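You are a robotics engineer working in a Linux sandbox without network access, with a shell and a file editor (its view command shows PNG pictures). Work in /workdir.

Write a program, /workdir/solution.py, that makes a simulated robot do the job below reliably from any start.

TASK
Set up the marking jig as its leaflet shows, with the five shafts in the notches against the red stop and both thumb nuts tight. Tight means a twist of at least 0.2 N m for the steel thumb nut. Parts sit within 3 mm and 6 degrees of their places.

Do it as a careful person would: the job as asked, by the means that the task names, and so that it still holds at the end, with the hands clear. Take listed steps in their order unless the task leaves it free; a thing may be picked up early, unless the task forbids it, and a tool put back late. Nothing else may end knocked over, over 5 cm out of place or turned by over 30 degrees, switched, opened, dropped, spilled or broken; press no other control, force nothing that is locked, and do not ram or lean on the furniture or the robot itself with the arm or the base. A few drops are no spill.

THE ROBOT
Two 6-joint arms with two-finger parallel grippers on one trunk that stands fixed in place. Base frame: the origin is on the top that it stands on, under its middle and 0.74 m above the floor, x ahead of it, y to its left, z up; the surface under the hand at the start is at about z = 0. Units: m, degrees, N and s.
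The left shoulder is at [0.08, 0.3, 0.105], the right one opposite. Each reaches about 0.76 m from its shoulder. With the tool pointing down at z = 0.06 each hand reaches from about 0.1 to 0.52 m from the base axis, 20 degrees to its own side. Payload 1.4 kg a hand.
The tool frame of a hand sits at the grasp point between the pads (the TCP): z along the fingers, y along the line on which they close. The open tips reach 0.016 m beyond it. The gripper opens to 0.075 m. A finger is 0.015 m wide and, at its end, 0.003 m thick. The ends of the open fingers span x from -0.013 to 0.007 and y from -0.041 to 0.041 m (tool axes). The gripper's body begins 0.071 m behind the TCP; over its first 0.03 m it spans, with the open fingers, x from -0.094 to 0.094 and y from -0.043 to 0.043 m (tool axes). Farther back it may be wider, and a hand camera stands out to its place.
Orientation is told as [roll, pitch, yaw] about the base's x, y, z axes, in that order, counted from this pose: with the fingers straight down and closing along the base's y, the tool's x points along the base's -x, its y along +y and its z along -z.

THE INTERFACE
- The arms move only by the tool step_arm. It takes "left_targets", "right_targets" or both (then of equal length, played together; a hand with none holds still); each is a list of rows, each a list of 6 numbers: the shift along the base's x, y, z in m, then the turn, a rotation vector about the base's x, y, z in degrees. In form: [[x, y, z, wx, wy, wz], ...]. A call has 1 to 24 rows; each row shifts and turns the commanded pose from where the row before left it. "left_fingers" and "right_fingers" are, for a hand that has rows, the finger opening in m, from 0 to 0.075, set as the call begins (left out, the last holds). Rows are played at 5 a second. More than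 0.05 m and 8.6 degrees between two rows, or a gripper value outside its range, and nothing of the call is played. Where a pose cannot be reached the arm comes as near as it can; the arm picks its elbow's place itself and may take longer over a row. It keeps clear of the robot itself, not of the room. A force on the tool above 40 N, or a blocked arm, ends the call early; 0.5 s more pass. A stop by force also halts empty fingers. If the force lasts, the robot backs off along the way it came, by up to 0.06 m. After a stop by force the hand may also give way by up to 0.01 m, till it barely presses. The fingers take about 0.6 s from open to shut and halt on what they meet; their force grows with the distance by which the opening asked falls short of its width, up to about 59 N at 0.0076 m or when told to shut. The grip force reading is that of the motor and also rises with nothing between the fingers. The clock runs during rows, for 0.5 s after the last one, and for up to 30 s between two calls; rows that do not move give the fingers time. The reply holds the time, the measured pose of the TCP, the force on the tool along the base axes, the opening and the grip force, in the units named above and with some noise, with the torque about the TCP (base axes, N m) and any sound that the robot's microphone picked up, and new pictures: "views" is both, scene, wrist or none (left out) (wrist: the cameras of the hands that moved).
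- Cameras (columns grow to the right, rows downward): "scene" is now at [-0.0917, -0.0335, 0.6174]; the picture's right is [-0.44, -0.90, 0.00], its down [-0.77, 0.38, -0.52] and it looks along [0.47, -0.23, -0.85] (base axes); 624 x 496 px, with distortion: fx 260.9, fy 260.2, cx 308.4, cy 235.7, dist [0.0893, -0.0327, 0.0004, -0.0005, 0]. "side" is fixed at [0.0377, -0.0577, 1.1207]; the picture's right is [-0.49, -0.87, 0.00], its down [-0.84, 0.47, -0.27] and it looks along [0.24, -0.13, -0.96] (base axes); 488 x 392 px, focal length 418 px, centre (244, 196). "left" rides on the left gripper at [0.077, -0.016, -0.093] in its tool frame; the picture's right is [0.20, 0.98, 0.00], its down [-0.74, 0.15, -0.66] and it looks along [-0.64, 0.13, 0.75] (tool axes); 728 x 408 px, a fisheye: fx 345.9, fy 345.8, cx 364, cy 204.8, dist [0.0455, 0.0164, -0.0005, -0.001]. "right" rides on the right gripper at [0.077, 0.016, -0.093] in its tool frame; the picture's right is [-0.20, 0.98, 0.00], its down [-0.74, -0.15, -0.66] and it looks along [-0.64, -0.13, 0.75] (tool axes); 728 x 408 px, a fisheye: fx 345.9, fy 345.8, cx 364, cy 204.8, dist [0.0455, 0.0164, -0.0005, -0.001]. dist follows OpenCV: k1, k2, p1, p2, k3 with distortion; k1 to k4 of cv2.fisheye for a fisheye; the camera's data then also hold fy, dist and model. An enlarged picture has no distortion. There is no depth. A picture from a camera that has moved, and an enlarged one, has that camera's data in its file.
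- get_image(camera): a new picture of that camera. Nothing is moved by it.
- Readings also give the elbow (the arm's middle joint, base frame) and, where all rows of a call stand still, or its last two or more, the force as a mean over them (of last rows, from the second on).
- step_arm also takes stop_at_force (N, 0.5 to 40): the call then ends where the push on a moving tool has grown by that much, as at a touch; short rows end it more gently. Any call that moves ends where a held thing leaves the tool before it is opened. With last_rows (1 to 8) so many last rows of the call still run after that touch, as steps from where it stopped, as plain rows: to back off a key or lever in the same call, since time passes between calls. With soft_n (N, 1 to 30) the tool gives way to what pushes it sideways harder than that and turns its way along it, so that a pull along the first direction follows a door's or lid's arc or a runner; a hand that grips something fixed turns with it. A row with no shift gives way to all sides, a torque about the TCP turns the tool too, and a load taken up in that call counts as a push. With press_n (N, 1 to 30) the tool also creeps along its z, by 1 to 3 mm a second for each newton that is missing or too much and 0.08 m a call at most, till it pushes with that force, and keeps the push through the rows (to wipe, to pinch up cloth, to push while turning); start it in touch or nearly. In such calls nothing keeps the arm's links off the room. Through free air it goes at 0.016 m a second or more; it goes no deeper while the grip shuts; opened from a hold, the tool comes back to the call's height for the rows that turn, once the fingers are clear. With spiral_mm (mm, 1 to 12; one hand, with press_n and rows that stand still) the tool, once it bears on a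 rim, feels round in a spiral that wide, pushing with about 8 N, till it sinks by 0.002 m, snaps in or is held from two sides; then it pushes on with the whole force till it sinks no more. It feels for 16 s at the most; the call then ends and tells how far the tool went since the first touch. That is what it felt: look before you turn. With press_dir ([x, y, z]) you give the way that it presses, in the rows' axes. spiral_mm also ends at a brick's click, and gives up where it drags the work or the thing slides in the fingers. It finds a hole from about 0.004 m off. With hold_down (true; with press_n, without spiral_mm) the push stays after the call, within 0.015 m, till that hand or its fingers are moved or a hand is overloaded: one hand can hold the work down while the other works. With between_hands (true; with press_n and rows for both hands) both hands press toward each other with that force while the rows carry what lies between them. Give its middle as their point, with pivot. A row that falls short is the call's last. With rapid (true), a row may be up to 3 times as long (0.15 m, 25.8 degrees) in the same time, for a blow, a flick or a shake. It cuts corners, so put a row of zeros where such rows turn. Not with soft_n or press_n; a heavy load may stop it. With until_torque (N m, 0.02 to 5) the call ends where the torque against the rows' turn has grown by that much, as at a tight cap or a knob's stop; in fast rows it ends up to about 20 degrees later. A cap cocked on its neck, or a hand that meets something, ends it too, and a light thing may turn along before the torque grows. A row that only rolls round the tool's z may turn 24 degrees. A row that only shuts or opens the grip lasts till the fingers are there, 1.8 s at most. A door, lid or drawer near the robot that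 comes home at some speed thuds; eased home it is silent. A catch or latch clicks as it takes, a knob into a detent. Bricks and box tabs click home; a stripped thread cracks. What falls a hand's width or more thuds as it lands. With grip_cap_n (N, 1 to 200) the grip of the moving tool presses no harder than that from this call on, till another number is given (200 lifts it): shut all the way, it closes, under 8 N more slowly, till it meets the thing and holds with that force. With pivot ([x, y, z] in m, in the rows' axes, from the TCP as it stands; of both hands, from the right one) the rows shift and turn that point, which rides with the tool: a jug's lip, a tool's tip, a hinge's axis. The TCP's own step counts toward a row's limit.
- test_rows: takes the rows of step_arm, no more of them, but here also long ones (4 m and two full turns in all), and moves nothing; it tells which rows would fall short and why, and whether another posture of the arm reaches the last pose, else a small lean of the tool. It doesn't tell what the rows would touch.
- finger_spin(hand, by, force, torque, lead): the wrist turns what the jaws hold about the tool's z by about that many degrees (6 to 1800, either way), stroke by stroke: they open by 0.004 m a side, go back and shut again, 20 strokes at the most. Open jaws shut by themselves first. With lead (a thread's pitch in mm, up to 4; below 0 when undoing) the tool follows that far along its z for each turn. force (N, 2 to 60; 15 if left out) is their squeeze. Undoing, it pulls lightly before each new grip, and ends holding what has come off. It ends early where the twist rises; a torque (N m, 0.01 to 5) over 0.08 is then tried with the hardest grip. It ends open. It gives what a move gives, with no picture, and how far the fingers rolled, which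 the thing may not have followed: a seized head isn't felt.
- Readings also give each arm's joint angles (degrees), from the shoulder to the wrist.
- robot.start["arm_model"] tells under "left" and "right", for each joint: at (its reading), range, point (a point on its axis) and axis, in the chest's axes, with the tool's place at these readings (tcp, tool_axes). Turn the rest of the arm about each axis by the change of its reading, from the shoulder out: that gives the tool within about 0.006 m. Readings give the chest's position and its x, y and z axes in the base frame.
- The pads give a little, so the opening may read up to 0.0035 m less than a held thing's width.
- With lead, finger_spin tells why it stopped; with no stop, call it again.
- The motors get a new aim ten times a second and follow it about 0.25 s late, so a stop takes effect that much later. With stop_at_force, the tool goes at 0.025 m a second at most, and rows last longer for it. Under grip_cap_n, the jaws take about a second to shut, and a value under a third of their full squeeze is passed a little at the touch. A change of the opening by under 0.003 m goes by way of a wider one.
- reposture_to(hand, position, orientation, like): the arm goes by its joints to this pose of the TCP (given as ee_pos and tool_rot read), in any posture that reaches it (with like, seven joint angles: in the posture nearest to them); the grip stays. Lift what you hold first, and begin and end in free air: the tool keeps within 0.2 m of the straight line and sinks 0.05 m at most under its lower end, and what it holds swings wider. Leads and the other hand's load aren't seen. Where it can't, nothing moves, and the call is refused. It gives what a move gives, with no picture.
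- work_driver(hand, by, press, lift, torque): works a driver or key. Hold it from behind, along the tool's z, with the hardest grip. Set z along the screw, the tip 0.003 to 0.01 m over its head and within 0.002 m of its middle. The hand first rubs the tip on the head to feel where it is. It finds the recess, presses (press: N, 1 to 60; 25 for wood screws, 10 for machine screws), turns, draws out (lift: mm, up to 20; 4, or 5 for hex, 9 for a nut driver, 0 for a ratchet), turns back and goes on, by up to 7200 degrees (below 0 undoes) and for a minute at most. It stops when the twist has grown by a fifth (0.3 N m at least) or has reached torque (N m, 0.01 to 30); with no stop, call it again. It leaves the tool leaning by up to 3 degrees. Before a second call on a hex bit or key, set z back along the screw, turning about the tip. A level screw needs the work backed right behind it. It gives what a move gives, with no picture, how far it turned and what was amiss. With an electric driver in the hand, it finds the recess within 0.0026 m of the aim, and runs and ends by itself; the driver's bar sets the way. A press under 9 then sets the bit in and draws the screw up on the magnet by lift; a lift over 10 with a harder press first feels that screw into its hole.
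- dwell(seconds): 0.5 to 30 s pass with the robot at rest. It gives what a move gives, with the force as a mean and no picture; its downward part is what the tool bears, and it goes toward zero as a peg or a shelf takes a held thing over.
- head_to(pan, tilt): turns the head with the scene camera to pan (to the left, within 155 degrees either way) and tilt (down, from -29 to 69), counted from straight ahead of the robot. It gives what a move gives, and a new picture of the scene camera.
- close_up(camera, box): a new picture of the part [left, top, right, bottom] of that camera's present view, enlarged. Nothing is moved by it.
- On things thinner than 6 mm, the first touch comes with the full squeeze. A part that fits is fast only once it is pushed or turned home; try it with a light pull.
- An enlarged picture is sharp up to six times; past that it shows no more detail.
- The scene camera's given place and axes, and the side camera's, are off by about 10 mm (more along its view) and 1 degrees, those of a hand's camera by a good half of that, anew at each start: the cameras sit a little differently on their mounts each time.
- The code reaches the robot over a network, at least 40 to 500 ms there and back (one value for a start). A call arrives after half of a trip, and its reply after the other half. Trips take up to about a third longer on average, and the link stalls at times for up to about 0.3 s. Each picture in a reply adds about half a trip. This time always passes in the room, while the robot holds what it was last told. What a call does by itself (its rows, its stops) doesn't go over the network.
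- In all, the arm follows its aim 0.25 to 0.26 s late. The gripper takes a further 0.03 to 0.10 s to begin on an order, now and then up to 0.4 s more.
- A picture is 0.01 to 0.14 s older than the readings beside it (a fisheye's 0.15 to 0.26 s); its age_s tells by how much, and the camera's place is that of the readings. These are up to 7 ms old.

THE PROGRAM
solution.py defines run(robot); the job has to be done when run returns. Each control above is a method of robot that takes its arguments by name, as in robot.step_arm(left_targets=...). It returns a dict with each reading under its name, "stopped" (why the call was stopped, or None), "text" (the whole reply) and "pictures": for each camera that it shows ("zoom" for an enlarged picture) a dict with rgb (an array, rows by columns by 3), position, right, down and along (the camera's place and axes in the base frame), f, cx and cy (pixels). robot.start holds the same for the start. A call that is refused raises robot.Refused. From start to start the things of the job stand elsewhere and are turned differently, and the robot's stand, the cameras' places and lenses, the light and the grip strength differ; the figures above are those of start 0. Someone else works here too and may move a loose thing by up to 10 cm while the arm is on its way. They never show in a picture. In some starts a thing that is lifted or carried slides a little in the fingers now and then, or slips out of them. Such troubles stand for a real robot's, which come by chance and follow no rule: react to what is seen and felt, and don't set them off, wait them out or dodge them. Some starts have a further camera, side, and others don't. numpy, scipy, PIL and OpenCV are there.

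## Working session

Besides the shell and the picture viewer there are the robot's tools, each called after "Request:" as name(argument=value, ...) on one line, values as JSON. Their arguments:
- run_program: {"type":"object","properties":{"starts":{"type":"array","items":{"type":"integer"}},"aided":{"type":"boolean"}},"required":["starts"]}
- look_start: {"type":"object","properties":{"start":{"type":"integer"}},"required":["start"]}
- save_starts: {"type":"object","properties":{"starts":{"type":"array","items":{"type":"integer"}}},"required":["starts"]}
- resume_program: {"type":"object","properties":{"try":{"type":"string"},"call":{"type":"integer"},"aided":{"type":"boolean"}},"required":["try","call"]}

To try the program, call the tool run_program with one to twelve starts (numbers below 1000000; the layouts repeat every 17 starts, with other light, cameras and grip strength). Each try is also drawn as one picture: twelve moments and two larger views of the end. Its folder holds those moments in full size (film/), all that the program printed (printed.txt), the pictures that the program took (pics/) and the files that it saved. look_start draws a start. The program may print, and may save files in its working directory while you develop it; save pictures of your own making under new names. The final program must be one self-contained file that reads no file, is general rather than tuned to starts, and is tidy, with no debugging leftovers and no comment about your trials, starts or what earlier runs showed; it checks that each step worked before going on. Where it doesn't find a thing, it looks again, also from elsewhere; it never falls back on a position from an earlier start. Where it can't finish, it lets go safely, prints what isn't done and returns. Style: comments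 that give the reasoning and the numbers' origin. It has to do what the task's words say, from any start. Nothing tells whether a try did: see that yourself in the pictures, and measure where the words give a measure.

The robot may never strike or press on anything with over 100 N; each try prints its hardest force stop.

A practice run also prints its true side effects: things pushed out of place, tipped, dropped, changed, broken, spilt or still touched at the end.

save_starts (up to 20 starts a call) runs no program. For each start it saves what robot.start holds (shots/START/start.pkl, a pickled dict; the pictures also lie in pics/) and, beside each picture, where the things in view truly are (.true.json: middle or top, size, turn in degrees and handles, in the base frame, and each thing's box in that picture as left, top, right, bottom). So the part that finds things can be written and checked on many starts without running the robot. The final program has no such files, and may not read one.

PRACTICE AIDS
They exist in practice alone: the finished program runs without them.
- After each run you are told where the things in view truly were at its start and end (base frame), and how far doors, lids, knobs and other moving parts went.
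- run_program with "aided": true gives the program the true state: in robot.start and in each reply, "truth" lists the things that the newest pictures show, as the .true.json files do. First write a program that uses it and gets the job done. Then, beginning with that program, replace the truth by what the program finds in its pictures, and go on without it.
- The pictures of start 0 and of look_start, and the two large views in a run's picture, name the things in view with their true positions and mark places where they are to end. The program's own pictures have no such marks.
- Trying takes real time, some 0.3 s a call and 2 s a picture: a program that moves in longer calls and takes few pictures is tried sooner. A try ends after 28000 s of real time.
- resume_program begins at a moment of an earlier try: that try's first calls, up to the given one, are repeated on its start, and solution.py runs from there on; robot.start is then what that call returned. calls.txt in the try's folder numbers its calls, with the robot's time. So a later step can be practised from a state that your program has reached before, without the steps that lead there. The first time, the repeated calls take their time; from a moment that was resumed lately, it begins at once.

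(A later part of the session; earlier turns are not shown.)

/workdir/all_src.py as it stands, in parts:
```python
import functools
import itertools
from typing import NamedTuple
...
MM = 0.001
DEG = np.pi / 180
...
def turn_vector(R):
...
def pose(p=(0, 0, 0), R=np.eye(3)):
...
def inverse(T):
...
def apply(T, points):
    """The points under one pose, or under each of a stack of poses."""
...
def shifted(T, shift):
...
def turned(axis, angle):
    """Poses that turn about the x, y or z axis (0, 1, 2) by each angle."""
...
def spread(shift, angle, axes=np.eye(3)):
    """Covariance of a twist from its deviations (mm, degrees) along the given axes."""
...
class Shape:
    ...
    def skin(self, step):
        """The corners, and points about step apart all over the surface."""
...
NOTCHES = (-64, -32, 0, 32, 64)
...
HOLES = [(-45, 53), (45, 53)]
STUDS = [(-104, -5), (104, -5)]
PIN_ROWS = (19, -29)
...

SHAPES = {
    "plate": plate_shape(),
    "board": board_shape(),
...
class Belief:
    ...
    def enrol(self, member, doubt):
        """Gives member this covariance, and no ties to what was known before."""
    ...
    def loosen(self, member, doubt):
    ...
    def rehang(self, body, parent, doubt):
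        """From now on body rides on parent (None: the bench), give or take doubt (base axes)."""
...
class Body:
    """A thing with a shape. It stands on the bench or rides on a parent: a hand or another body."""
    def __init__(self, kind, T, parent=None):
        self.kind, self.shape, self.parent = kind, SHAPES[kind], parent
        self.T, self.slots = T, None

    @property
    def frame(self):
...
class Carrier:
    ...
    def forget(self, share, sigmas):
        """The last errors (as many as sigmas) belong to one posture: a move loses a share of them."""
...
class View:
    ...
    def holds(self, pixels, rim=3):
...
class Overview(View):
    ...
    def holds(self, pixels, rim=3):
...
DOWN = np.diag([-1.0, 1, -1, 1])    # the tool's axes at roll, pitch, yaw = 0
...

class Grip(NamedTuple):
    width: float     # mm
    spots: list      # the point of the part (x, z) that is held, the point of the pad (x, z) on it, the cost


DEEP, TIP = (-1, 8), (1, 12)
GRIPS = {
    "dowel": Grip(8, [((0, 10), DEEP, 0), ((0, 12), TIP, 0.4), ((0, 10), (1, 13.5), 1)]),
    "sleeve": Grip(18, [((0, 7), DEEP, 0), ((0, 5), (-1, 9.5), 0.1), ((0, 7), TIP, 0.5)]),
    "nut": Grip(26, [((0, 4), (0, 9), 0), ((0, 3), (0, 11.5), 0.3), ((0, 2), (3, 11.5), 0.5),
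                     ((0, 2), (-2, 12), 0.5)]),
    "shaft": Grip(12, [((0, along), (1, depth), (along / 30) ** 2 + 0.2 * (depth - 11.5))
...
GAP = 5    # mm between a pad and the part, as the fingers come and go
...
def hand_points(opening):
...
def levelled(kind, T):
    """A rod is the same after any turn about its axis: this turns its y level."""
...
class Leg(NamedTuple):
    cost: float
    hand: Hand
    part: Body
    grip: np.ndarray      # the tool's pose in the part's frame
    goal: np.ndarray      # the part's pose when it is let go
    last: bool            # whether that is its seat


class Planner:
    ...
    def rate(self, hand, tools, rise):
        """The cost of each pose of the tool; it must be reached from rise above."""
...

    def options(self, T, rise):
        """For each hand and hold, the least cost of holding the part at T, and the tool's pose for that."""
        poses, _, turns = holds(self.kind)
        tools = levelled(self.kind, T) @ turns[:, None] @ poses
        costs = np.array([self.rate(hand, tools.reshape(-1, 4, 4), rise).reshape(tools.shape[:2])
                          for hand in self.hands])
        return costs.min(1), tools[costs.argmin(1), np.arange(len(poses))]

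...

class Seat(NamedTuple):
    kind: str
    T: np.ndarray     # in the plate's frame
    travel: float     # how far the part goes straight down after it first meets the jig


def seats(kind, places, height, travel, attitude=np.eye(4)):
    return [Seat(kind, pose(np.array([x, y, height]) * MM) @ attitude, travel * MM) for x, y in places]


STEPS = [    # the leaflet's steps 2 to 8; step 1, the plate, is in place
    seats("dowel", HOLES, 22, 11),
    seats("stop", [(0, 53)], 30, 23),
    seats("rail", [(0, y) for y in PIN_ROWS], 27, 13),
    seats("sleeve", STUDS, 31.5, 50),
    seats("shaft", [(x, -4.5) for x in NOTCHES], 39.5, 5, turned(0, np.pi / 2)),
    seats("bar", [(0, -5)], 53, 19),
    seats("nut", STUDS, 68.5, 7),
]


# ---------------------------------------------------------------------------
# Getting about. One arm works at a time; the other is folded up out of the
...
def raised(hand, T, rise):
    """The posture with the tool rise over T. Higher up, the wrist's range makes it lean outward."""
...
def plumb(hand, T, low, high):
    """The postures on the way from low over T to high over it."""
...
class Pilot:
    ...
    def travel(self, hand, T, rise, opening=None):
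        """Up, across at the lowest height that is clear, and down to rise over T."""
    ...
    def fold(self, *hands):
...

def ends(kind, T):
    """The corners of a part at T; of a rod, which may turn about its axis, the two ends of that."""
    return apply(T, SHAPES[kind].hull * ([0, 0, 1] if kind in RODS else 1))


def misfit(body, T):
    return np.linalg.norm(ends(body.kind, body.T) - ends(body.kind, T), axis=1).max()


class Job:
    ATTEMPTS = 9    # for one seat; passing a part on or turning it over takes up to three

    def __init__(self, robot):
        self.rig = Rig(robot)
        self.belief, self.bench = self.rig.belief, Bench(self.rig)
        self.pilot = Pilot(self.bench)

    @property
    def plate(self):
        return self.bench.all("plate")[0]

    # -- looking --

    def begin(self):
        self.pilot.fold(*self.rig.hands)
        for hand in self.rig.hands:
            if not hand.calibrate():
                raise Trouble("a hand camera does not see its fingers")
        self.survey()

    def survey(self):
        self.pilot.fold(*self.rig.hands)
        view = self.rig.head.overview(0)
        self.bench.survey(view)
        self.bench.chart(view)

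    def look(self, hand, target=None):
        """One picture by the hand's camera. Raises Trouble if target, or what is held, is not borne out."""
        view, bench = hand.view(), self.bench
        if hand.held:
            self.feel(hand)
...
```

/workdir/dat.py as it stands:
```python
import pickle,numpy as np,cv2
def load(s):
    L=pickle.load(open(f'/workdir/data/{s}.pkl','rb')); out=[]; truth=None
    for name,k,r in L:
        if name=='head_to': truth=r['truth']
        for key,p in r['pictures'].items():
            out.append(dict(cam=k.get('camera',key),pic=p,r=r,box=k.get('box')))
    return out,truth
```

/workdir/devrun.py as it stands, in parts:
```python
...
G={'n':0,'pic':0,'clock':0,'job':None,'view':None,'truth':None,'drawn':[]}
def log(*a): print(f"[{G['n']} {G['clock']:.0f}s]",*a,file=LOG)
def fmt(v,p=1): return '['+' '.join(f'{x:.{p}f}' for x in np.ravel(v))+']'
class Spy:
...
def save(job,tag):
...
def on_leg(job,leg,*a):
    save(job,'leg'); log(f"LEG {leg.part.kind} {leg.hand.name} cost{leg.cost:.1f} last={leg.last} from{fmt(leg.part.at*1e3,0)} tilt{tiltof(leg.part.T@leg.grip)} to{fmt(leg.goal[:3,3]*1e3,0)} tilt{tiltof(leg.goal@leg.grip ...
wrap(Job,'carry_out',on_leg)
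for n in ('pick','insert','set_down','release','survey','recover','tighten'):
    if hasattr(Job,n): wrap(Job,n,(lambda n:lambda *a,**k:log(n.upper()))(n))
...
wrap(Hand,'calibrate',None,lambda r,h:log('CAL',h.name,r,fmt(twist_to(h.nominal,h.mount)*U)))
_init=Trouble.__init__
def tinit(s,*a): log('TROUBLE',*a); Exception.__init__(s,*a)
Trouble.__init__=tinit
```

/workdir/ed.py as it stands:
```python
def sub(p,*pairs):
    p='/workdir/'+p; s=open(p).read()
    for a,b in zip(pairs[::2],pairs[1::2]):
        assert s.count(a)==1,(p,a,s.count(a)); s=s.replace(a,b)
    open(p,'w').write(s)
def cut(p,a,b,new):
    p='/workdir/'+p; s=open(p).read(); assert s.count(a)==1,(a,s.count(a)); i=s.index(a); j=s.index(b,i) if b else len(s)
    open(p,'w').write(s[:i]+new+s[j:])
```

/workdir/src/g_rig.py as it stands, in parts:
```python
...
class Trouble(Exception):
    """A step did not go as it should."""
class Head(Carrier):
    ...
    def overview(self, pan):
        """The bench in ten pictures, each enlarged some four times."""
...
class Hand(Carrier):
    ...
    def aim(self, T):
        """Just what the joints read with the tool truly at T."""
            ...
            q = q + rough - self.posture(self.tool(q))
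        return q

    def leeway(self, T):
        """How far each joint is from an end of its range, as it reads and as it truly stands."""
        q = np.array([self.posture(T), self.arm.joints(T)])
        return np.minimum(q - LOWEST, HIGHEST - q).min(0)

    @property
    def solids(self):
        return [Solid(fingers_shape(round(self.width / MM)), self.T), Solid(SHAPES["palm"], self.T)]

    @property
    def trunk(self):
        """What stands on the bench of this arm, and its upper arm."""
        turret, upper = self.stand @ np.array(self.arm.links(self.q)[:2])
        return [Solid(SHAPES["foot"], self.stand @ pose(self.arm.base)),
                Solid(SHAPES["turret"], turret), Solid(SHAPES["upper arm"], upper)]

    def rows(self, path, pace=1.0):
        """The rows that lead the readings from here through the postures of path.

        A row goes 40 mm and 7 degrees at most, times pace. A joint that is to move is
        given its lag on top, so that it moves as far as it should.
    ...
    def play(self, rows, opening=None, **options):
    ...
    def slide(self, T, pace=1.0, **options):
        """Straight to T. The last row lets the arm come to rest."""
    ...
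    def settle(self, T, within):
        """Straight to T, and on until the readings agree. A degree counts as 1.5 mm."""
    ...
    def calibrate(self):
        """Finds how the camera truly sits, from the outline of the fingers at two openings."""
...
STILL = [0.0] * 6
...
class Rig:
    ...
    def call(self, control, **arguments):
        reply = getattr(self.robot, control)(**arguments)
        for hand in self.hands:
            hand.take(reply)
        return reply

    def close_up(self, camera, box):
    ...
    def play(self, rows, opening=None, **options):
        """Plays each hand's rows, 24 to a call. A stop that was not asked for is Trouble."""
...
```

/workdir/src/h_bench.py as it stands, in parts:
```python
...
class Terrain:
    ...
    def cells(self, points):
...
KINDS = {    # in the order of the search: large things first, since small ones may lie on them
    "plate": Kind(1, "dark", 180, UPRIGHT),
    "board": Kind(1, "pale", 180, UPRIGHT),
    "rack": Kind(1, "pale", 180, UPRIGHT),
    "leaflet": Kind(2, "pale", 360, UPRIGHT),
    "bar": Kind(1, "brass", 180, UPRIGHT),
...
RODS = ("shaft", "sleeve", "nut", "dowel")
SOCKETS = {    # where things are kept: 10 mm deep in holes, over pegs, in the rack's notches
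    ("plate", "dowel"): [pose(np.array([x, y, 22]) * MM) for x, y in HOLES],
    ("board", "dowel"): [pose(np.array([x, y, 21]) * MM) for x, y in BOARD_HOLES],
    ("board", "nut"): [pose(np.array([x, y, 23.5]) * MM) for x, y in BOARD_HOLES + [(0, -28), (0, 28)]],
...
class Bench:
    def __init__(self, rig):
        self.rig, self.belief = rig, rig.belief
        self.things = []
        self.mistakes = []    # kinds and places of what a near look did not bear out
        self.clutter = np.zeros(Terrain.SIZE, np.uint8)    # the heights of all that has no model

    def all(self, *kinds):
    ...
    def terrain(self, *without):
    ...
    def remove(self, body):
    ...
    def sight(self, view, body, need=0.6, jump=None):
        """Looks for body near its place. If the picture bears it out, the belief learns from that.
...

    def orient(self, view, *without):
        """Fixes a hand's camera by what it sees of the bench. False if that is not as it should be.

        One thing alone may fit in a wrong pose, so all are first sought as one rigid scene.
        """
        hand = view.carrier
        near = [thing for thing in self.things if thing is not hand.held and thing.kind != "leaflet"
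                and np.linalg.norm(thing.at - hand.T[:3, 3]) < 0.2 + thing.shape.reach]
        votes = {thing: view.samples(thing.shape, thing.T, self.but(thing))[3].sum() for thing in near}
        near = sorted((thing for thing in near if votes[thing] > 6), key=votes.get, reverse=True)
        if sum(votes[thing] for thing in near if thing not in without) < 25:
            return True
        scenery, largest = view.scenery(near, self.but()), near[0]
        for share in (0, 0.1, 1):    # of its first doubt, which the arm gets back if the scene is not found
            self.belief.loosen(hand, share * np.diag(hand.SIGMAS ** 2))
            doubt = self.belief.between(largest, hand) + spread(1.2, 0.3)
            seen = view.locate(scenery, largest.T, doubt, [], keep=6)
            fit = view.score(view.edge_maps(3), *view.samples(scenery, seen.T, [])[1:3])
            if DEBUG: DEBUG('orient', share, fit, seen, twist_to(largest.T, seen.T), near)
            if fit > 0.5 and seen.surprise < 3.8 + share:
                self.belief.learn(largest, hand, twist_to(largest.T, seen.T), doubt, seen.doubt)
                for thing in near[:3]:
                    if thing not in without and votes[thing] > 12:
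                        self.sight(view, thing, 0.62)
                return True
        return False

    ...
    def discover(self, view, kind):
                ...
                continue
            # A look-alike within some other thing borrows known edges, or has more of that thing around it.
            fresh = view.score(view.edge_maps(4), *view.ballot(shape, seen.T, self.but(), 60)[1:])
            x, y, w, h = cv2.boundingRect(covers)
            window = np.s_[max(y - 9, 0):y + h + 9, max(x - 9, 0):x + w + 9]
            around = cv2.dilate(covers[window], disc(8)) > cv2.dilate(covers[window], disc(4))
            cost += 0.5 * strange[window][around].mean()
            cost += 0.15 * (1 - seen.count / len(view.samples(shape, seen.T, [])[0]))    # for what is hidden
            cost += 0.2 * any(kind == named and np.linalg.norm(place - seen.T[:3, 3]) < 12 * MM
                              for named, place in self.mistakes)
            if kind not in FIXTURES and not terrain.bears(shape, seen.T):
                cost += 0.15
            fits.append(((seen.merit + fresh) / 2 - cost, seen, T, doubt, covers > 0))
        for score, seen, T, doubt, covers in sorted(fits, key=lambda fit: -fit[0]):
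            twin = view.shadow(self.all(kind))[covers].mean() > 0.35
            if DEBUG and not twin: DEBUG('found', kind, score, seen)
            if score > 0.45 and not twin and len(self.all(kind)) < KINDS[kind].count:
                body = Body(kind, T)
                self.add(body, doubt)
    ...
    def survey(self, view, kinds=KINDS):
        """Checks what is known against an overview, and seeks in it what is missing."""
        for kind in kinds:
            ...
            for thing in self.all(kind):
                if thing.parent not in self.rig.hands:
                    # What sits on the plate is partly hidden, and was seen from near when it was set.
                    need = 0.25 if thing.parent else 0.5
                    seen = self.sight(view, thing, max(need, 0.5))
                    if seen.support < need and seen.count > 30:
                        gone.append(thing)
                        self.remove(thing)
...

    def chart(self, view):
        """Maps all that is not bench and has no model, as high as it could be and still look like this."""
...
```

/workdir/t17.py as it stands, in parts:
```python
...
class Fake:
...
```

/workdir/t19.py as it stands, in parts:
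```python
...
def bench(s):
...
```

```bash
cd /workdir && python3 - <<'EOF'
from ed import *
sub('src/a_geom.py','import functools\n','import collections\nimport functools\n')
sub('src/d_belief.py','''        self.T, self.slots = T, None
''','''        self.T, self.slots = T, None
        self.seat = None    # the seat in the jig in which it has been seen to sit
''')
sub('src/g_rig.py','''        reply = getattr(self.robot, control)(**arguments)
''','''        try:
            reply = getattr(self.robot, control)(**arguments)
        except self.robot.Refused as refusal:
            raise Trouble(f"{control} was refused: {refusal}") from None
''')
sub('src/i_plan.py','''    last: bool            # whether that is its seat
''','''    topple: np.ndarray    # how it then moves by itself on the bench; None if the goal is its seat


def sweeps(costs):
    """From the costs at each heading (the last axis but one), those of the best clockwise strokes
    that begin there, and their angles. The shorter a stroke, the more of them it takes."""
    worst = np.maximum.accumulate([np.roll(costs, steps, -2) for steps in range(13)])
    totals = np.array([worst[steps] + 6 / steps for steps in range(1, 13)])
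    return totals.min(0), 15 * DEG * (totals.argmin(0) + 1)
''')
cut('src/i_plan.py','    def options(self, T, rise):',None,'''    def fits(self, hand, tool):
        """Whether a pose of the tool that has changed a little since it was planned will still do."""
        points = apply(tool, hand_points(GRIPS[self.kind].width + GAP))
        return hand.leeway(tool).min() > -3 * DEG and self.terrain.room(points, -1).min() > -MM

    def table(self, T, rise):
        """The tool's poses on a part at T, by heading and hold, and their costs for each hand."""
        poses, _, turns = holds(self.kind)
        tools = levelled(self.kind, T) @ turns[:, None] @ poses
        return tools, np.array([self.rate(hand, tools.reshape(-1, 4, 4), rise).reshape(tools.shape[:2])
                                for hand in self.hands])

    def options(self, T, rise, turning=False):
        """For each hand and hold, the least cost of holding the part at T, and the tool's pose for that."""
        tools, costs = self.table(T, rise)
        if turning:
            costs = sweeps(costs)[0]
        return costs.min(1), tools[costs.argmin(1), np.arange(tools.shape[1])]

    def stroke(self, T):
        """The hand, its grip and the angle for turning a nut at T."""
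        tools, costs = self.table(T, 0)
        costs, angles = sweeps(costs + holds(self.kind)[1])
        best = np.unravel_index(costs.argmin(), costs.shape)
        if costs[best] == np.inf:
            raise Trouble("no hand can turn the nut")
        return self.hands[best[0]], inverse(T) @ tools[best[1:]], angles[best]

    def spots(self):
        """Free places on the bench: two for both hands and two for each."""
        free = cv2.distanceTransform((self.bench.terrain().maps[0] == 0).astype(np.uint8), cv2.DIST_L2, 5)
        spots = np.array([(x, y, 0) for x in np.arange(0.1, 0.5, 0.01) for y in np.arange(-0.55, 0.5, 0.01)])
        radii = np.array([np.linalg.norm(spots - hand.arm.base, axis=1) for hand in self.hands])
        awkward = np.maximum(np.abs(radii - 0.33) - 0.1, 0)
        room = np.minimum(free[tuple(self.terrain.cells(spots))] * MM, 0.07)
        chosen = []
        for merit in (room - awkward.max(0), room - awkward[0], room - awkward[1]) * 2:
            for spot in chosen:
                merit = np.where(np.linalg.norm(spots - spot, axis=1) < 0.06, -1, merit)
            chosen.append(spots[merit.argmax()])
        return chosen

    @functools.cached_property
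    def stations(self):
        """Poses in which the part may be let go on the bench, each with that in which it ends."""
        shape, found = self.part.shape, []
        for spot, (tilt, ends) in itertools.product(self.spots(), RESTS.get(self.kind, [(0, 0)])):
            round_ = self.kind in RODS and tilt % 180 == 0
            for heading in [0] if round_ else range(0, 360 if self.kind == "nut" else 180, 30):
                pair = [turned(2, heading * DEG) @ turned(1, angle * DEG) for angle in (tilt, ends)]
                pair = [shifted(T, spot - apply(T, shape.hull)[:, 2].min() * Z) for T in pair]
                if self.terrain.room(apply(pair[0], shape.skin(6 * MM)), 12).min() > -MM:
                    found.append(pair)
        return found

    @functools.cached_property
    def picks(self):
        return self.options(self.part.T, 25 * MM)

    def arrival(self, seat):
        return self.options(self.bench.plate.T @ seat.T, (seat.travel + 8) * MM, seat.kind == "nut")

    def leg(self, drops, onward, topples):
        """The best first leg to one of drops, from where it costs onward to the end."""
        totals = self.picks[0] + holds(self.kind)[1] + np.array([costs for costs, _ in drops]) + onward[:, None, None]
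        drop, side, hold = np.unravel_index(totals.argmin(), totals.shape)
        grip = inverse(self.part.T) @ self.picks[1][side, hold]
        goal = drops[drop][1][side, hold] @ inverse(grip)
        return Leg(totals.min(), self.hands[side], self.part, grip, goal, topples[drop])

    def direct(self, seat):
        return self.leg([self.arrival(seat)], np.zeros(1), [None])

    def roundabout(self, seat=None):
        """The first leg of the cheapest way over up to three stations; with no seat, of the way to any."""
        if self.picks[0].min() == np.inf or not self.stations:
            return Leg(np.inf, None, self.part, None, None, None)
        drops = [self.options(T, 15 * MM) for T, _ in self.stations]
        onward = np.zeros(len(drops))
        if seat:
            again = np.array([drop[0] if np.allclose(T, ends) else self.options(ends, 25 * MM)[0]
                              for drop, (T, ends) in zip(drops, self.stations)]) + holds(self.kind)[1] + self.LEG
            between = np.array([(again + costs).min((1, 2)) for costs, _ in drops]).T
            onward = (again + self.arrival(seat)[0]).min((1, 2))
            for _ in range(2):
                onward = np.minimum(onward, (between + onward).min(1))
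        return self.leg(drops, onward, [ends @ inverse(T) for T, ends in self.stations])

    def aside(self, hand):
        """The leg that puts down what hand holds, however it has come to lie in the fingers."""
        grip, legs = inverse(self.part.local), []
        for T, ends in self.stations:
            goals = T @ holds(self.kind)[2]
            costs = self.rate(hand, goals @ grip, 15 * MM)
            legs.append(Leg(costs.min(), hand, self.part, grip, goals[costs.argmin()], ends @ inverse(T)))
        # Failing all else, it goes down as it hangs.
        spot = min(self.spots(), key=lambda spot: abs(np.linalg.norm(spot - hand.arm.base) - 0.33))
        tool = shifted(turned(2, np.arctan2(*(spot - hand.arm.base)[1::-1])) @ DOWN, spot)
        depth = max(-apply(tool @ self.part.local, self.part.shape.hull)[:, 2].min(), 18 * MM)
        legs.append(Leg(1e3, hand, self.part, grip, shifted(tool, depth * Z) @ self.part.local, np.eye(4)))
        return min(legs, key=lambda leg: leg.cost)


# The tilts at which a rod may be let go, and at which it then ends. A nut's centre of mass lies 2.5 mm
# off its middle, toward the head: it rights itself from 32 degrees and stays on its rim from 73 to 118.
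RESTS = {"dowel": [(0, 0), (90, 90)], "sleeve": [(0, 0), (90, 90)], "shaft": [(90, 90)],
         "nut": [(0, 0), (18, 0), (104, 90), (180, 180)]}
''')
sub('src/c_shapes.py','''SHAPES = {
''','''class Seat(NamedTuple):
    kind: str
    place: tuple     # of the part's middle in the plate's frame, in mm
    travel: float    # how many mm the part goes straight down after it first meets the jig

    @property
    def T(self):
        return pose(np.array(self.place) * MM) @ turned(0, np.pi / 2 * (self.kind == "shaft"))


SEATS = [    # in the order of the leaflet's steps 2 to 8; step 1, the plate, is in place
    *[Seat("dowel", (x, y, 22), 11) for x, y in HOLES],
    Seat("stop", (0, 53, 30), 23),
    *[Seat("rail", (0, y, 27), 13) for y in PIN_ROWS],
    *[Seat("sleeve", (x, y, 31.5), 50) for x, y in STUDS],
    *[Seat("shaft", (x, -4.5, 39.5), 5) for x in NOTCHES],
    Seat("bar", (0, -5, 53), 19),
    *[Seat("nut", (x, y, 68.5), 7) for x, y in STUDS],
]

SHAPES = {
''')
sub('src/h_bench.py','''    ("plate", "dowel"): [pose(np.array([x, y, 22]) * MM) for x, y in HOLES],
''','''    **{("plate", kind): [seat.T for seat in SEATS if seat.kind == kind] for kind in KINDS},
''','''    @property
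    def robot(self):''','''    @property
    def plate(self):
        if not self.all("plate"):
            raise Trouble("the plate is not in sight")
        return self.all("plate")[0]

    @property
    def robot(self):''',
'''                if thing.parent not in self.rig.hands:
                    # What sits on the plate is partly hidden, and was seen from near when it was set.
                    need = 0.25 if thing.parent else 0.5
                    seen = self.sight(view, thing, max(need, 0.5))
                    if seen.support < need and seen.count > 30:
''','''                if not thing.parent:    # what sits in the jig is half hidden; that is checked from near
                    seen = self.sight(view, thing, 0.5, spread((6, 6, 0.3), (0.2, 0.2, 3)))
                    if seen.support < 0.45 and seen.count > 12:
''')
cut('src/k_job.py','def ends(kind, T):',None,'''def ends(kind, T):
    """The corners of a part at T; of a rod, which may turn about its axis, the two ends of that."""
    return apply(T, SHAPES[kind].hull * ([0, 0, 1] if kind in RODS else 1))


def nearest(part, T):
    """Of all poses in which part would be the same as at T, the one nearest to its own."""
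    return max(T @ holds(part.kind)[2], key=lambda same: np.sum(same[:3, :3] * part.T[:3, :3]))


def misfit(part, T):
    """How far the part's ends are from where they are at T."""
    return np.linalg.norm(ends(part.kind, part.T) - ends(part.kind, nearest(part, T)), axis=1).max()


class Job:
    ATTEMPTS = 12    # for one seat; passing a part on or turning it over takes up to four

    def __init__(self, robot):
        self.rig = Rig(robot)
        self.belief, self.bench = self.rig.belief, Bench(self.rig)
        self.pilot = Pilot(self.bench)

    # -- looking --

    def begin(self):
        self.pilot.fold(*self.rig.hands)
        for hand in self.rig.hands:
            if not hand.calibrate():
                raise Trouble("a hand camera does not see its fingers")
        self.survey()

    def survey(self):
        self.pilot.fold(*self.rig.hands)
        view = self.rig.head.overview(0)
        self.bench.survey(view)
        self.bench.chart(view)

    def look(self, hand, target=None, drift=None, jump=None):
        """One picture by the hand's camera. Whether it shows target, give or take drift or jump."""
        view = hand.view()
        if hand.held:
            self.feel(hand)
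            self.belief.loosen(hand.held, spread((0.3, 0.05, 0.5), (0.2, 1, 0.2)))
            slip = spread((3.5, 0.3, 4), (1, 8, 1), hand.T[:3, :3])    # in the plane of the pads
            self.bench.sight(view, hand.held, 0.45, slip)
        if not self.bench.orient(view, target):
            raise Trouble("the things under the hand are not as they were")
        if target:
            self.belief.rehang(target, target.parent, drift)
            return self.bench.sight(view, target, 0.45, jump).support >= 0.45
        return True

    def look_at_jig(self, hand):
        if not self.look(hand, self.bench.plate, spread(0.3, 0.1), spread((6, 6, 0.5), (0.2, 0.2, 3))):
            raise Trouble("the plate is not where it was")

    def look_at(self, hand, part):
        if not self.look(hand, part, spread((1.2, 1.2, 0.3), 1), spread((8, 8, 1.5), (4, 4, 10))):
            self.bench.mistakes.append((part.kind, part.at))
            self.bench.remove(part)
            raise Trouble(f"the {part.kind} is not where it was")

    def feel(self, hand):
        """The pads give by up to 3.5 mm."""
        if not -4.5 < hand.width / MM - GRIPS[hand.held.kind].width < 2.5:
            raise Trouble(f"the fingers are {hand.width / MM:.0f} mm apart on the {hand.held.kind}")

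    # -- taking and setting down --

    def approach(self, hand, part, grip):
        """Brings the open hand to 25 mm over its grip, with a look from afar and one from there."""
        self.pilot.travel(hand, part.T @ grip, 0.08, GRIPS[part.kind].opening)
        self.look_at(hand, part)
        hand.play(hand.rows([raised(hand, part.T @ grip, 25 * MM)]) + [STILL])
        self.look_at(hand, part)

    def grasp(self, hand, part, grip):
        hand.settle(part.T @ grip, 1.5 * MM)
        hand.grip(0)
        self.belief.rehang(part, hand, spread((0.3, 1.2, 0.3), (1.5, 1, 1), hand.T[:3, :3]))
        hand.held = part
        self.feel(hand)

    def pick(self, hand, part, grip):
        hand.settle(shifted(part.T @ grip, 25 * MM * Z), 3 * MM)
        self.grasp(hand, part, grip)
        hand.settle(shifted(hand.T, 25 * MM * Z), 4 * MM)
        hand.forget(1, 1.5 * hand.SLACK)
        self.look(hand)

    def hover(self, hand, local):
        """Brings the held part to this pose in the plate's frame.

        Friction leaves it about 1 mm off, by chance, so it takes tries.
        """
        part = hand.held
        for tolerance in (None, 2, None, 0.8, 0.8, 1, 1, 1.3, 1.3, 1.6):
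            goal = self.bench.plate.T @ local
            off = (ends(part.kind, part.T) - ends(part.kind, goal)) * [1, 1, 0.4]
            if tolerance is None:
                self.look_at_jig(hand)
            elif np.linalg.norm(off, axis=1).max() > tolerance * MM:
                hand.slide(goal @ inverse(part.local))

    @staticmethod
    def lower(hand, depth):
        hand.slide(shifted(hand.T, -depth * Z), 0.25)

    @staticmethod
    def press(hand, force, **options):
        hand.play([STILL] * 4, press_n=force, press_dir=[0, 0, -1], **options)

    def bring(self, hand, local, rise):
        """Carries the held part to rise over a pose in the plate's frame."""
        part, plate = hand.held, self.bench.plate
        self.pilot.travel(hand, plate.T @ local @ inverse(part.local), rise + 0.035)
        self.hover(hand, shifted(local, rise * Z))
        if not Planner(self.bench, part).fits(hand, plate.T @ local @ inverse(part.local)):
            raise Trouble(f"the {part.kind} has shifted too far in the fingers")

    def insert(self, hand, local, travel):
        """Sets the held part into its holes or onto its pins."""
        part, plate = hand.held, self.bench.plate

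        def height():
            return (inverse(plate.T) @ part.T)[2, 3] - local[2, 3]

        self.bring(hand, local, travel + 4 * MM)
        for _ in range(3):
            self.lower(hand, min(height() + 2 * MM, 13 * MM))
            for options in ({"force": 6}, {"force": 10, "spiral_mm": 4}):
                if height() > travel - 4 * MM:
                    self.press(hand, **options)
            if height() < travel - 4 * MM:
                if height() > 2 * MM:
                    self.lower(hand, height())
                for force in (5, 14):
                    self.press(hand, force)
                    hand.forget(1, 2 * hand.SLACK)    # the push bends the arm
                    self.look_at_jig(hand)
                    if height() < 2.5 * MM:
                        return
            hand.settle(shifted(hand.T, (travel + 8 * MM - height()) * Z), 3 * MM)
            self.hover(hand, shifted(local, (travel + 4 * MM) * Z))
        raise Trouble(f"the {part.kind} does not go home")

    def lay(self, hand, local):
        """Lays the held shaft into its notches. It meets the stop just before, since friction in
        the notches would hold it against the soft arm."""
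        toward = self.bench.plate.T[:3, 1]
        self.bring(hand, shifted(local, -3 * MM * Y), 6 * MM)
        hand.slide(shifted(hand.T, 7 * MM * toward - 3 * MM * Z), 0.15)
        hand.slide(shifted(hand.T, MM * toward - 6 * MM * Z), 0.15)

    def let_go(self, hand, parent):
        part, hand.held = hand.held, None
        self.belief.rehang(part, parent, spread(0.7, 1))
        hand.grip(GRIPS[part.kind].opening)
        hand.forget(1, 1.5 * hand.SLACK)
        hand.play(hand.rows(plumb(hand, hand.T, 0, 35 * MM)[1:], 0.6) + [STILL])

    def set_down(self, leg):
        hand, part = leg.hand, leg.part
        self.pilot.travel(hand, leg.goal @ inverse(part.local), 0.05)
        self.look(hand)
        hand.settle(shifted(leg.goal, 8 * MM * Z) @ inverse(part.local), MM)
        self.lower(hand, 10 * MM)
        self.let_go(hand, None)
        part.T = leg.topple @ nearest(part, leg.goal)
        self.belief.enrol(part, spread((1, 1, 0.3), 1))
        self.look_at(hand, part)

    def confirm(self, hand, part, seat):
        """Whether a look shows the part in its seat. There it can only be a little off, or too high."""
        plate = self.bench.plate
        part.parent = plate
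        part.T = nearest(part, plate.T @ seat.T)
        self.belief.enrol(part, spread(0.1, 0.1))
        drift = spread((0.5, 2 if part.kind == "shaft" else 0.5, 2), 0.7, plate.T[:3, :3])
        seen = self.look(hand, part, drift, spread(3, 4))
        if seen and misfit(part, plate.T @ seat.T) < (1.5 if part.kind == "shaft" else 2.5) * MM:
            part.seat = seat
            return
        self.belief.rehang(part, None, spread(1, 1))
        if not seen:
            self.bench.remove(part)
            raise Trouble(f"the {part.kind} is not in its seat")
''')
sub('src/i_plan.py','''class Grip(NamedTuple):
    width: float     # mm
    spots: list      # the point of the part (x, z) that is held, the point of the pad (x, z) on it, the cost
''','''class Grip(NamedTuple):
    width: float     # mm
    spots: list      # the point of the part (x, z) that is held, the point of the pad (x, z) on it, the cost

    @property
    def opening(self):
        return (self.width + 2 * GAP) * MM
''')
EOF
cat >> src/k_job.py <<'EOF'

    # -- the thumb nuts --

    def swing(self, hand, seat, angle, pace, **options):
        """Turns the tool about the seat's stud; below 0 is clockwise."""
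        stud = self.bench.plate.T @ seat.T
        count = int(abs(angle) / (6.5 * DEG)) + 1
        tools = stud @ turned(2, np.linspace(0, angle, count + 1)[1:]) @ inverse(stud) @ hand.T
        return hand.play(hand.rows([hand.aim(T) for T in tools], pace) + [STILL], **options)

    def start_nut(self, hand, local, seat):
        """Sets the held nut on the tip of its stud, and gives it as much of a turn as this grip allows."""
        nut, plate = hand.held, self.bench.plate
        self.bring(hand, local, (seat.travel + 4) * MM)
        tools = plate.T @ local @ holds("nut")[2] @ inverse(nut.local)
        planner = Planner(self.bench, nut)
        steps = len(list(itertools.takewhile(lambda T: planner.fits(hand, T), tools[:-13:-1])))
        self.lower(hand, 7 * MM)
        self.press(hand, 3)
        self.look_at_jig(hand)
        self.swing(hand, seat, -15 * DEG * steps, 1, press_n=3, press_dir=[0, 0, -1], until_torque=0.3)
        self.look_at_jig(hand)

    def tighten(self, nut, seat):
        plate = self.bench.plate
        hand, grip, angle = Planner(self.bench, nut).stroke(nut.T)
        self.approach(hand, nut, grip)
        hand.settle(shifted(nut.T @ grip, 25 * MM * Z), 3 * MM)
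        heading = nut.T
        for _ in range(int(3200 * DEG / angle)):
            start = pose(nut.at, heading[:3, :3])
            hand.settle(start @ grip, 1.5 * MM)
            hand.grip(0)
            reply = self.swing(hand, seat, -angle, 1, until_torque=0.3)
            hand.grip(GRIPS["nut"].opening)
            turned_by = turn_vector((hand.T @ inverse(start @ grip))[:3, :3])
            self.swing(hand, seat, np.linalg.norm(turned_by), 1)
            self.look(hand, nut, spread((0.2, 0.2, 1), 0.3), spread(2, 4))
            if reply["stopped"]:
                self.stops = getattr(self, 'stops', 0) + 1
                if self.stops % 2 == 0:
                    break
        hand.play(hand.rows(plumb(hand, hand.T, 0, 35 * MM)[1:], 0.6) + [STILL])

    # -- the order of things --

    def plan(self, seat):
        planners = [Planner(self.bench, part) for part in self.bench.all(seat.kind) if not part.seat]
        if not planners:
            raise Trouble(f"no {seat.kind} is in sight")
        legs = [planner.direct(seat) for planner in planners]
        if min(leg.cost for leg in legs) > 4:
            legs += [planner.roundabout(seat) for planner in planners]
        leg = min(legs, key=lambda leg: leg.cost)
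        if leg.cost == np.inf:
            raise Trouble(f"no hand can get at a {seat.kind}")
        return leg

    def carry_out(self, leg, seat):
        hand, part, plate = leg.hand, leg.part, self.bench.plate
        local = inverse(plate.T) @ leg.goal
        self.approach(hand, part, leg.grip)
        if not Planner(self.bench, part).fits(hand, part.T @ leg.grip):
            return
        self.pick(hand, part, leg.grip)
        if leg.topple is not None:
            self.set_down(leg)
        elif part.kind == "nut":
            self.start_nut(hand, local, seat)
            self.let_go(hand, plate)
            self.tighten(part, seat)
            self.confirm(hand, part, seat)
            part.seat = seat
        else:
            if part.kind == "shaft":
                self.lay(hand, local)
            else:
                self.insert(hand, local, seat.travel * MM)
            self.let_go(hand, plate)
            self.confirm(hand, part, seat)

    def recover(self):
        """Frees the hands and looks at everything anew."""
        for hand in self.rig.hands:
            if part := hand.held:
                try:
                    hand.slide(shifted(hand.T, 0.06 * Z), 0.5)
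                    self.feel(hand)
                    self.set_down(Planner(self.bench, part).aside(hand))
                except Trouble:
                    if hand.held:
                        self.let_go(hand, None)
                        self.bench.remove(part)
        self.survey()

    def vacant(self):
        return [seat for seat in SEATS if all(part.seat != seat for part in self.bench.things)]

    def work(self):
        attempts, upset = collections.Counter(), False
        while self.vacant() and attempts[self.vacant()[0]] < self.ATTEMPTS:
            seat = self.vacant()[0]
            attempts[seat] += 1
            try:
                if upset:
                    self.recover()
                upset = False
                self.carry_out(self.plan(seat), seat)
            except Trouble as trouble:
                print(trouble)
                upset = True
EOF
python3 - <<'EOF'
from ed import *
sub('devrun.py','''if part is None or not job.bench.all('plate'): return \'\'''','''if part is None or not job.bench.all('plate'): return \'\'
    job.plate=job.bench.plate''',
"last={leg.last}","last={leg.topple is None}",
"('pick','insert','set_down','release','survey','recover','tighten')","('approach','pick','insert','lay','set_down','let_go','survey','recover','tighten','start_nut','confirm')",
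"_init=Trouble.__init__","""def dbg(what,*a):
    if what=='orient': log(f"    orient share{a[0]} fit{a[1]:.2f} s{a[2].support:.2f} n{a[2].count} z{a[2].surprise:.1f} off{fmt(a[3]*U)} {','.join(t.kind[:2] for t in a[4])}")
    elif what=='found':
        if G.get('lastkind')!=a[0]: G['k']=0
        G['lastkind']=a[0]; G['k']+=1
        if G['k']<=KINDS[a[0]].count+1: log(f"    cand {a[0]} {a[1]:.2f} s{a[2].support:.2f} {fmt(a[2].T[:3,3]*1e3,0)} z{fmt(a[2].T[:3,2],2)}")
lib.DEBUG=dbg
_init=Trouble.__init__""",
"def tinit(s,*a): log('TROUBLE',*a);","def tinit(s,*a): log('TROUBLE',*a);")
EOF
cat > solution.py <<'EOF'
import sys; sys.path.insert(0,'/workdir')
from devrun import *
SEATS[:]=[s for s in SEATS if s.kind in ('sleeve','bar','nut')]
Job.ATTEMPTS=5
def run(robot):
    job=Job(Spy(robot))
    try:
        job.begin(); job.work()
        save(job,'end'); print('vacant',job.vacant())
    except Exception:
        log(traceback.format_exc()); print(traceback.format_exc()[-600:])
EOF
python3 -c "import lib" && python3 -m pyflakes all_src.py 2>&1 | head
```

```text
python3.13: No module named pyflakes
```

```bash
cd /workdir && python3 - <<'EOF'
from ed import *
sub('src/k_job.py','''        part.parent = plate
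        part.T = nearest(part, plate.T @ seat.T)
''','''        part.parent, part.T = plate, nearest(part, plate.T @ seat.T)
''','''        self.belief.enrol(part, spread((1, 1, 0.3), 1))
''','','self.bench.mistakes.append((part.kind, part.at))','self.bench.mistakes.append(Body(part.kind, part.T))')
sub('src/h_bench.py','def orient(self, view, *without):','def orient(self, view, target):',
'''if thing not in without) < 25:''','''if thing is not target or thing.kind == "plate") < 25:''',
'if thing not in without and votes[thing] > 12:','if thing is not target and votes[thing] > 12:',
'''            cost += 0.2 * any(kind == named and np.linalg.norm(place - seen.T[:3, 3]) < 12 * MM
                              for named, place in self.mistakes)
''','''            cost += 0.2 * sum(wrong.kind == kind and misfit(wrong, seen.T) < 7 * MM for wrong in self.mistakes)
''','# kinds and places of what a near look did not bear out','# what a near look did not bear out')
EOF
cat > t19.py <<'EOF'
import dat,pickle,time,sys
from lib import *
from t17 import Fake
def bench(s):
    V,t=dat.load(s); rig=Rig(Fake(V)); b=Bench(rig); L,b.clutter=pickle.load(open(f'data/b{s}.pkl','rb'))
    for k,T in L: b.things.append(Body(k,T))
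    return b
def tilt(T): return round(np.degrees(np.arccos(np.clip(abs(T[2,2]),0,1))))
if __name__=='__main__':
  for s in map(int,sys.argv[1:]):
    b=bench(s); plate=b.plate; out=[]; t0=time.time()
    for seat in SEATS:
        T=plate.T@seat.T; P=[Planner(b,x) for x in b.all(seat.kind) if x.parent is None]; txt=seat.kind+':'
        for n in range(5):
            leg=min((p.direct(seat) for p in P),key=lambda l:l.cost)
            if leg.cost>4: leg=min([leg]+[p.roundabout(seat) for p in P],key=lambda l:l.cost)
            if leg.cost==np.inf: txt+=f' FAIL(pick {[round(p.picks[0].min(),1) for p in P]} seat {P[0].arrival(seat)[0].min():.1f})'; break
            txt+=f" {leg.hand.name[0]}{leg.cost:.1f}({tilt(leg.part.T@leg.grip)},{tilt(leg.goal@leg.grip)})"
            if leg.topple is None: break
            G=leg.goal; a=round(np.degrees(np.arccos(np.clip(G[2,2],-1,1)))); txt+=f'>{a}@{G[0,3]:.2f},{G[1,3]:.2f}'
            leg.part.T=leg.topple@G; P=[Planner(b,leg.part)]
        leg.part.parent=plate; leg.part.T=T
        if seat.kind=='nut':
            try: h,g,a=Planner(b,leg.part).stroke(T); txt+=f' S{h.name[0]}{tilt(T@g)}/{a/DEG:.0f}'
            except Trouble: txt+=' NOSTROKE'
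        out.append(txt)
    print(s,round(time.time()-t0),' | '.join(out),flush=True)
EOF
export OMP_NUM_THREADS=1; (timeout 500 python3 t19.py 0 1 2 3 4 5 6 7 8 > o1.txt 2>&1 &  timeout 500 python3 t19.py 9 10 11 12 13 14 15 16 > o2.txt 2>&1; wait); cat o1.txt o2.txt | sed -e 's/dowel/do/g;s/sleeve/sl/g;s/shaft/sh/g;s/ | /|/g;s/: /:/g'
```

```text
0 5 do:r0.2(7,7)|do:r0.6(15,15)|stop:r0.1(0,0)|rail:r0.3(0,0)|rail:r0.1(0,0)|sl:r0.3(8,8)|sl:r0.2(1,0)|sh:r0.2(1,0)|sh:r0.2(2,0)|sh:r0.2(2,0)|sh:r0.3(3,0)|sh:l2.3(6,7)>90@0.12,0.07 r0.2(0,0)|bar:r0.2(0,0)|nut:r0.6(1,0) Sr0/180|nut:r0.9(8,8) Sr0/180
1 4 do:l0.5(15,15)|do:l0.1(7,7)|stop:r0.1(1,0)|rail:r0.2(1,0)|rail:l0.1(0,0)|sl:r1.3(30,30)|sl:l0.4(8,8)|sh:l0.7(16,15)|sh:l0.4(9,8)|sh:l0.5(9,8)|sh:l0.2(2,0)|sh:l4.1(15,0)>90@0.32,0.46 l0.2(0,0)|bar:r0.2(8,7)|nut:l2.2(27,30) Sr30/90|nut:l0.6(1,0) Sl0/180
2 16 do:l0.6(15,15)|do:l2.1(37,37)|stop:r0.1(0,0)|rail:r0.3(0,0)|rail:r0.1(0,0)|sl:r0.3(1,0)|sl:l3.8(45,45)|sh:r0.2(0,0)|sh:r0.5(2,0)|sh:r0.5(1,0)|sh:r0.3(1,0)|sh:l2.9(5,8)>90@0.12,0.07 r0.2(0,0)|bar:r0.1(0,0)|nut:r0.7(6,8) Sr0/180|nut:r9.7(38,38)>104@0.10,-0.55 r3.9(45,45) Sr0/180
3 5 do:l0.0(0,0)|do:l0.1(1,0)|stop:r0.4(15,15)|rail:r0.4(8,8)|rail:l0.8(15,15)|sl:l0.3(8,7)|sl:l0.6(8,7)|sh:l0.2(4,0)|sh:l0.4(1,0)|sh:l0.4(1,0)|sh:l0.5(2,0)|sh:l3.6(12,30)|bar:r0.9(15,15)|nut:l0.6(1,0) Sl0/180|nut:l3.1(17,45) Sr0/180
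4 5 do:l0.0(0,0)|do:l0.0(0,0)|stop:r0.1(0,0)|rail:r0.3(0,0)|rail:r0.1(0,0)|sl:l0.3(8,7)|sl:l0.3(1,0)|sh:l0.2(2,0)|sh:l0.3(8,8)|sh:l0.4(1,0)|sh:l0.2(1,0)|sh:l4.5(16,15)>90@0.13,-0.08 r0.2(0,0)|bar:l0.2(0,0)|nut:l0.7(8,8) Sl0/180|nut:l2.2(30,30) Sl0/180
5 5 do:r0.3(8,8)|do:r0.5(15,15)|stop:r0.2(0,0)|rail:r0.3(0,0)|rail:r0.1(1,0)|sl:r0.2(1,0)|sl:r0.3(8,7)|sh:r0.2(5,0)|sh:r0.4(2,0)|sh:r0.4(2,0)|sh:r0.2(1,0)|sh:l4.3(9,7)>90@0.12,-0.07 r0.2(0,0)|bar:r0.2(0,0)|nut:r0.7(2,0) Sr0/180|nut:r4.0(28,30) Sr0/180
6 5 do:l0.3(8,7)|do:l2.1(37,38)|stop:r0.1(0,0)|rail:r0.3(0,0)|rail:r0.5(8,8)|sl:l0.6(15,15)|sl:r1.6(32,30)|sh:r0.3(4,8)|sh:r0.6(9,7)|sh:l0.6(8,7)|sh:r0.6(1,0)|sh:r0.9(15,0)|bar:r0.1(0,0)|nut:l0.9(7,7) Sr0/180|nut:r0.9(13,15) Sr0/180
7 4 do:l0.1(7,8)|do:l0.4(8,8)|stop:r0.0(0,0)|rail:r0.2(0,0)|rail:r0.0(0,0)|sl:r0.7(1,0)|sl:r1.4(30,30)|sh:r0.3(2,0)|sh:r0.3(2,0)|sh:r0.3(2,0)|sh:r0.4(2,0)|sh:r2.2(22,22)|bar:r0.0(0,0)|nut:r0.7(3,0) Sr0/180|nut:r0.7(8,7) Sr0/180
8 6 do:r0.0(0,0)|do:r0.1(8,7)|stop:r0.1(0,0)|rail:r0.2(0,0)|rail:r0.4(7,7)|sl:r0.2(1,0)|sl:FAIL(pick [np.float64(0.0)] seat inf)|sh:r0.5(1,0)|sh:r0.5(2,0)|sh:r0.5(2,0)|sh:r0.5(2,0)|sh:r0.3(2,0)|bar:r0.1(0,0)|nut:r0.6(0,0) Sr0/180|nut:r1.6(3,0) Sr15/105
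9 27 do:l0.0(0,0)|do:l0.0(0,0)|stop:r0.1(0,0)|rail:r0.2(0,0)|rail:r0.0(0,0)|sl:l0.2(1,0)|sl:r0.3(8,8)|sh:l0.2(1,0)|sh:l0.2(2,0)|sh:l0.3(2,0)|sh:l0.3(1,0)|sh:l0.3(1,0)|bar:r0.2(0,0)|nut:l0.6(1,0) Sl0/180|nut:l8.9(38,38)>104@0.38,0.00 r4.3(37,35)>18@0.27,-0.20 r0.6(0,0) Sr0/180
10 25 do:l0.1(7,7)|do:l0.5(15,15)|stop:r0.1(1,0)|rail:r0.3(1,0)|rail:r0.2(0,0)|sl:l0.2(0,0)|sl:r0.3(8,7)|sh:l0.3(2,7)|sh:l0.5(1,0)|sh:r0.5(1,0)|sh:r0.4(2,0)|sh:FAIL(pick [np.float64(inf)] seat 0.2)|bar:r0.1(0,0)|nut:l0.6(2,0) Sr0/180|nut:l8.6(37,38)>104@0.10,0.09 l4.3(30,42)>18@0.12,-0.07 r0.6(0,0) Sr0/180
11 5 do:l0.3(8,8)|do:l2.0(30,30)|stop:r0.1(0,0)|rail:r0.3(0,0)|rail:r0.1(0,0)|sl:r0.3(1,0)|sl:l3.3(45,45)|sh:r0.2(0,0)|sh:r0.2(3,0)|sh:r0.5(1,0)|sh:r0.5(1,0)|sh:r0.4(1,0)|bar:r0.1(0,0)|nut:l0.8(6,7) Sr0/180|nut:r1.4(21,22) Sr0/180
12 5 do:l0.0(0,0)|do:l0.0(0,0)|stop:r0.1(0,0)|rail:r0.2(0,0)|rail:r0.1(0,0)|sl:l0.2(0,0)|sl:l0.7(15,15)|sh:l0.3(4,0)|sh:l0.4(1,0)|sh:l0.4(1,0)|sh:l0.2(1,0)|sh:FAIL(pick [np.float64(inf)] seat 0.2)|bar:l1.2(15,15)|nut:l0.6(2,0) Sl0/180|nut:l1.1(13,15) Sr8/165
13 5 do:r0.1(8,7)|do:r0.2(7,8)|stop:r0.1(0,0)|rail:r0.3(0,0)|rail:r0.1(0,0)|sl:r0.2(1,0)|sl:r0.4(1,0)|sh:r0.2(0,0)|sh:r0.3(2,0)|sh:r0.3(3,0)|sh:r0.3(2,0)|sh:l2.2(2,0)>90@0.10,-0.06 r0.2(0,0)|bar:r1.5(0,0)|nut:r0.7(2,0) Sr0/180|nut:FAIL(pick [np.float64(inf)] seat 0.6) Sr0/180
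14 4 do:l0.3(15,15)|do:l1.4(30,30)|stop:r0.1(0,0)|rail:r0.3(0,0)|rail:r0.1(0,0)|sl:l0.3(7,7)|sl:r0.3(8,7)|sh:r0.3(2,0)|sh:r0.5(2,0)|sh:r0.6(9,7)|sh:r0.5(9,8)|sh:r0.9(18,15)|bar:r0.1(0,0)|nut:r0.9(12,15) Sr0/180|nut:FAIL(pick [np.float64(inf)] seat 0.6) Sr0/180
15 6 do:l0.0(1,0)|do:l0.1(7,7)|stop:r0.0(0,0)|rail:r0.3(0,0)|rail:r0.1(0,0)|sl:r0.3(8,8)|sl:l1.3(30,30)|sh:r0.5(1,0)|sh:r0.5(1,0)|sh:l0.3(9,7)|sh:l1.6(11,17)|sh:l2.6(11,8)>90@0.12,0.07 r0.2(0,0)|bar:r0.1(0,0)|nut:l1.0(6,7) Sr0/180|nut:l2.3(30,30) Sr0/180
16 5 do:l0.0(1,0)|do:l0.1(7,7)|stop:r0.5(15,15)|rail:l0.3(0,0)|rail:r0.2(7,8)|sl:l0.2(1,0)|sl:FAIL(pick [np.float64(0.2)] seat 0.2)|sh:l0.3(3,0)|sh:l0.4(1,0)|sh:l0.4(1,0)|sh:l0.4(1,0)|sh:l0.2(2,0)|bar:l0.2(0,0)|nut:l0.6(2,0) Sl0/180|nut:l0.9(8,7) Sr0/180
```

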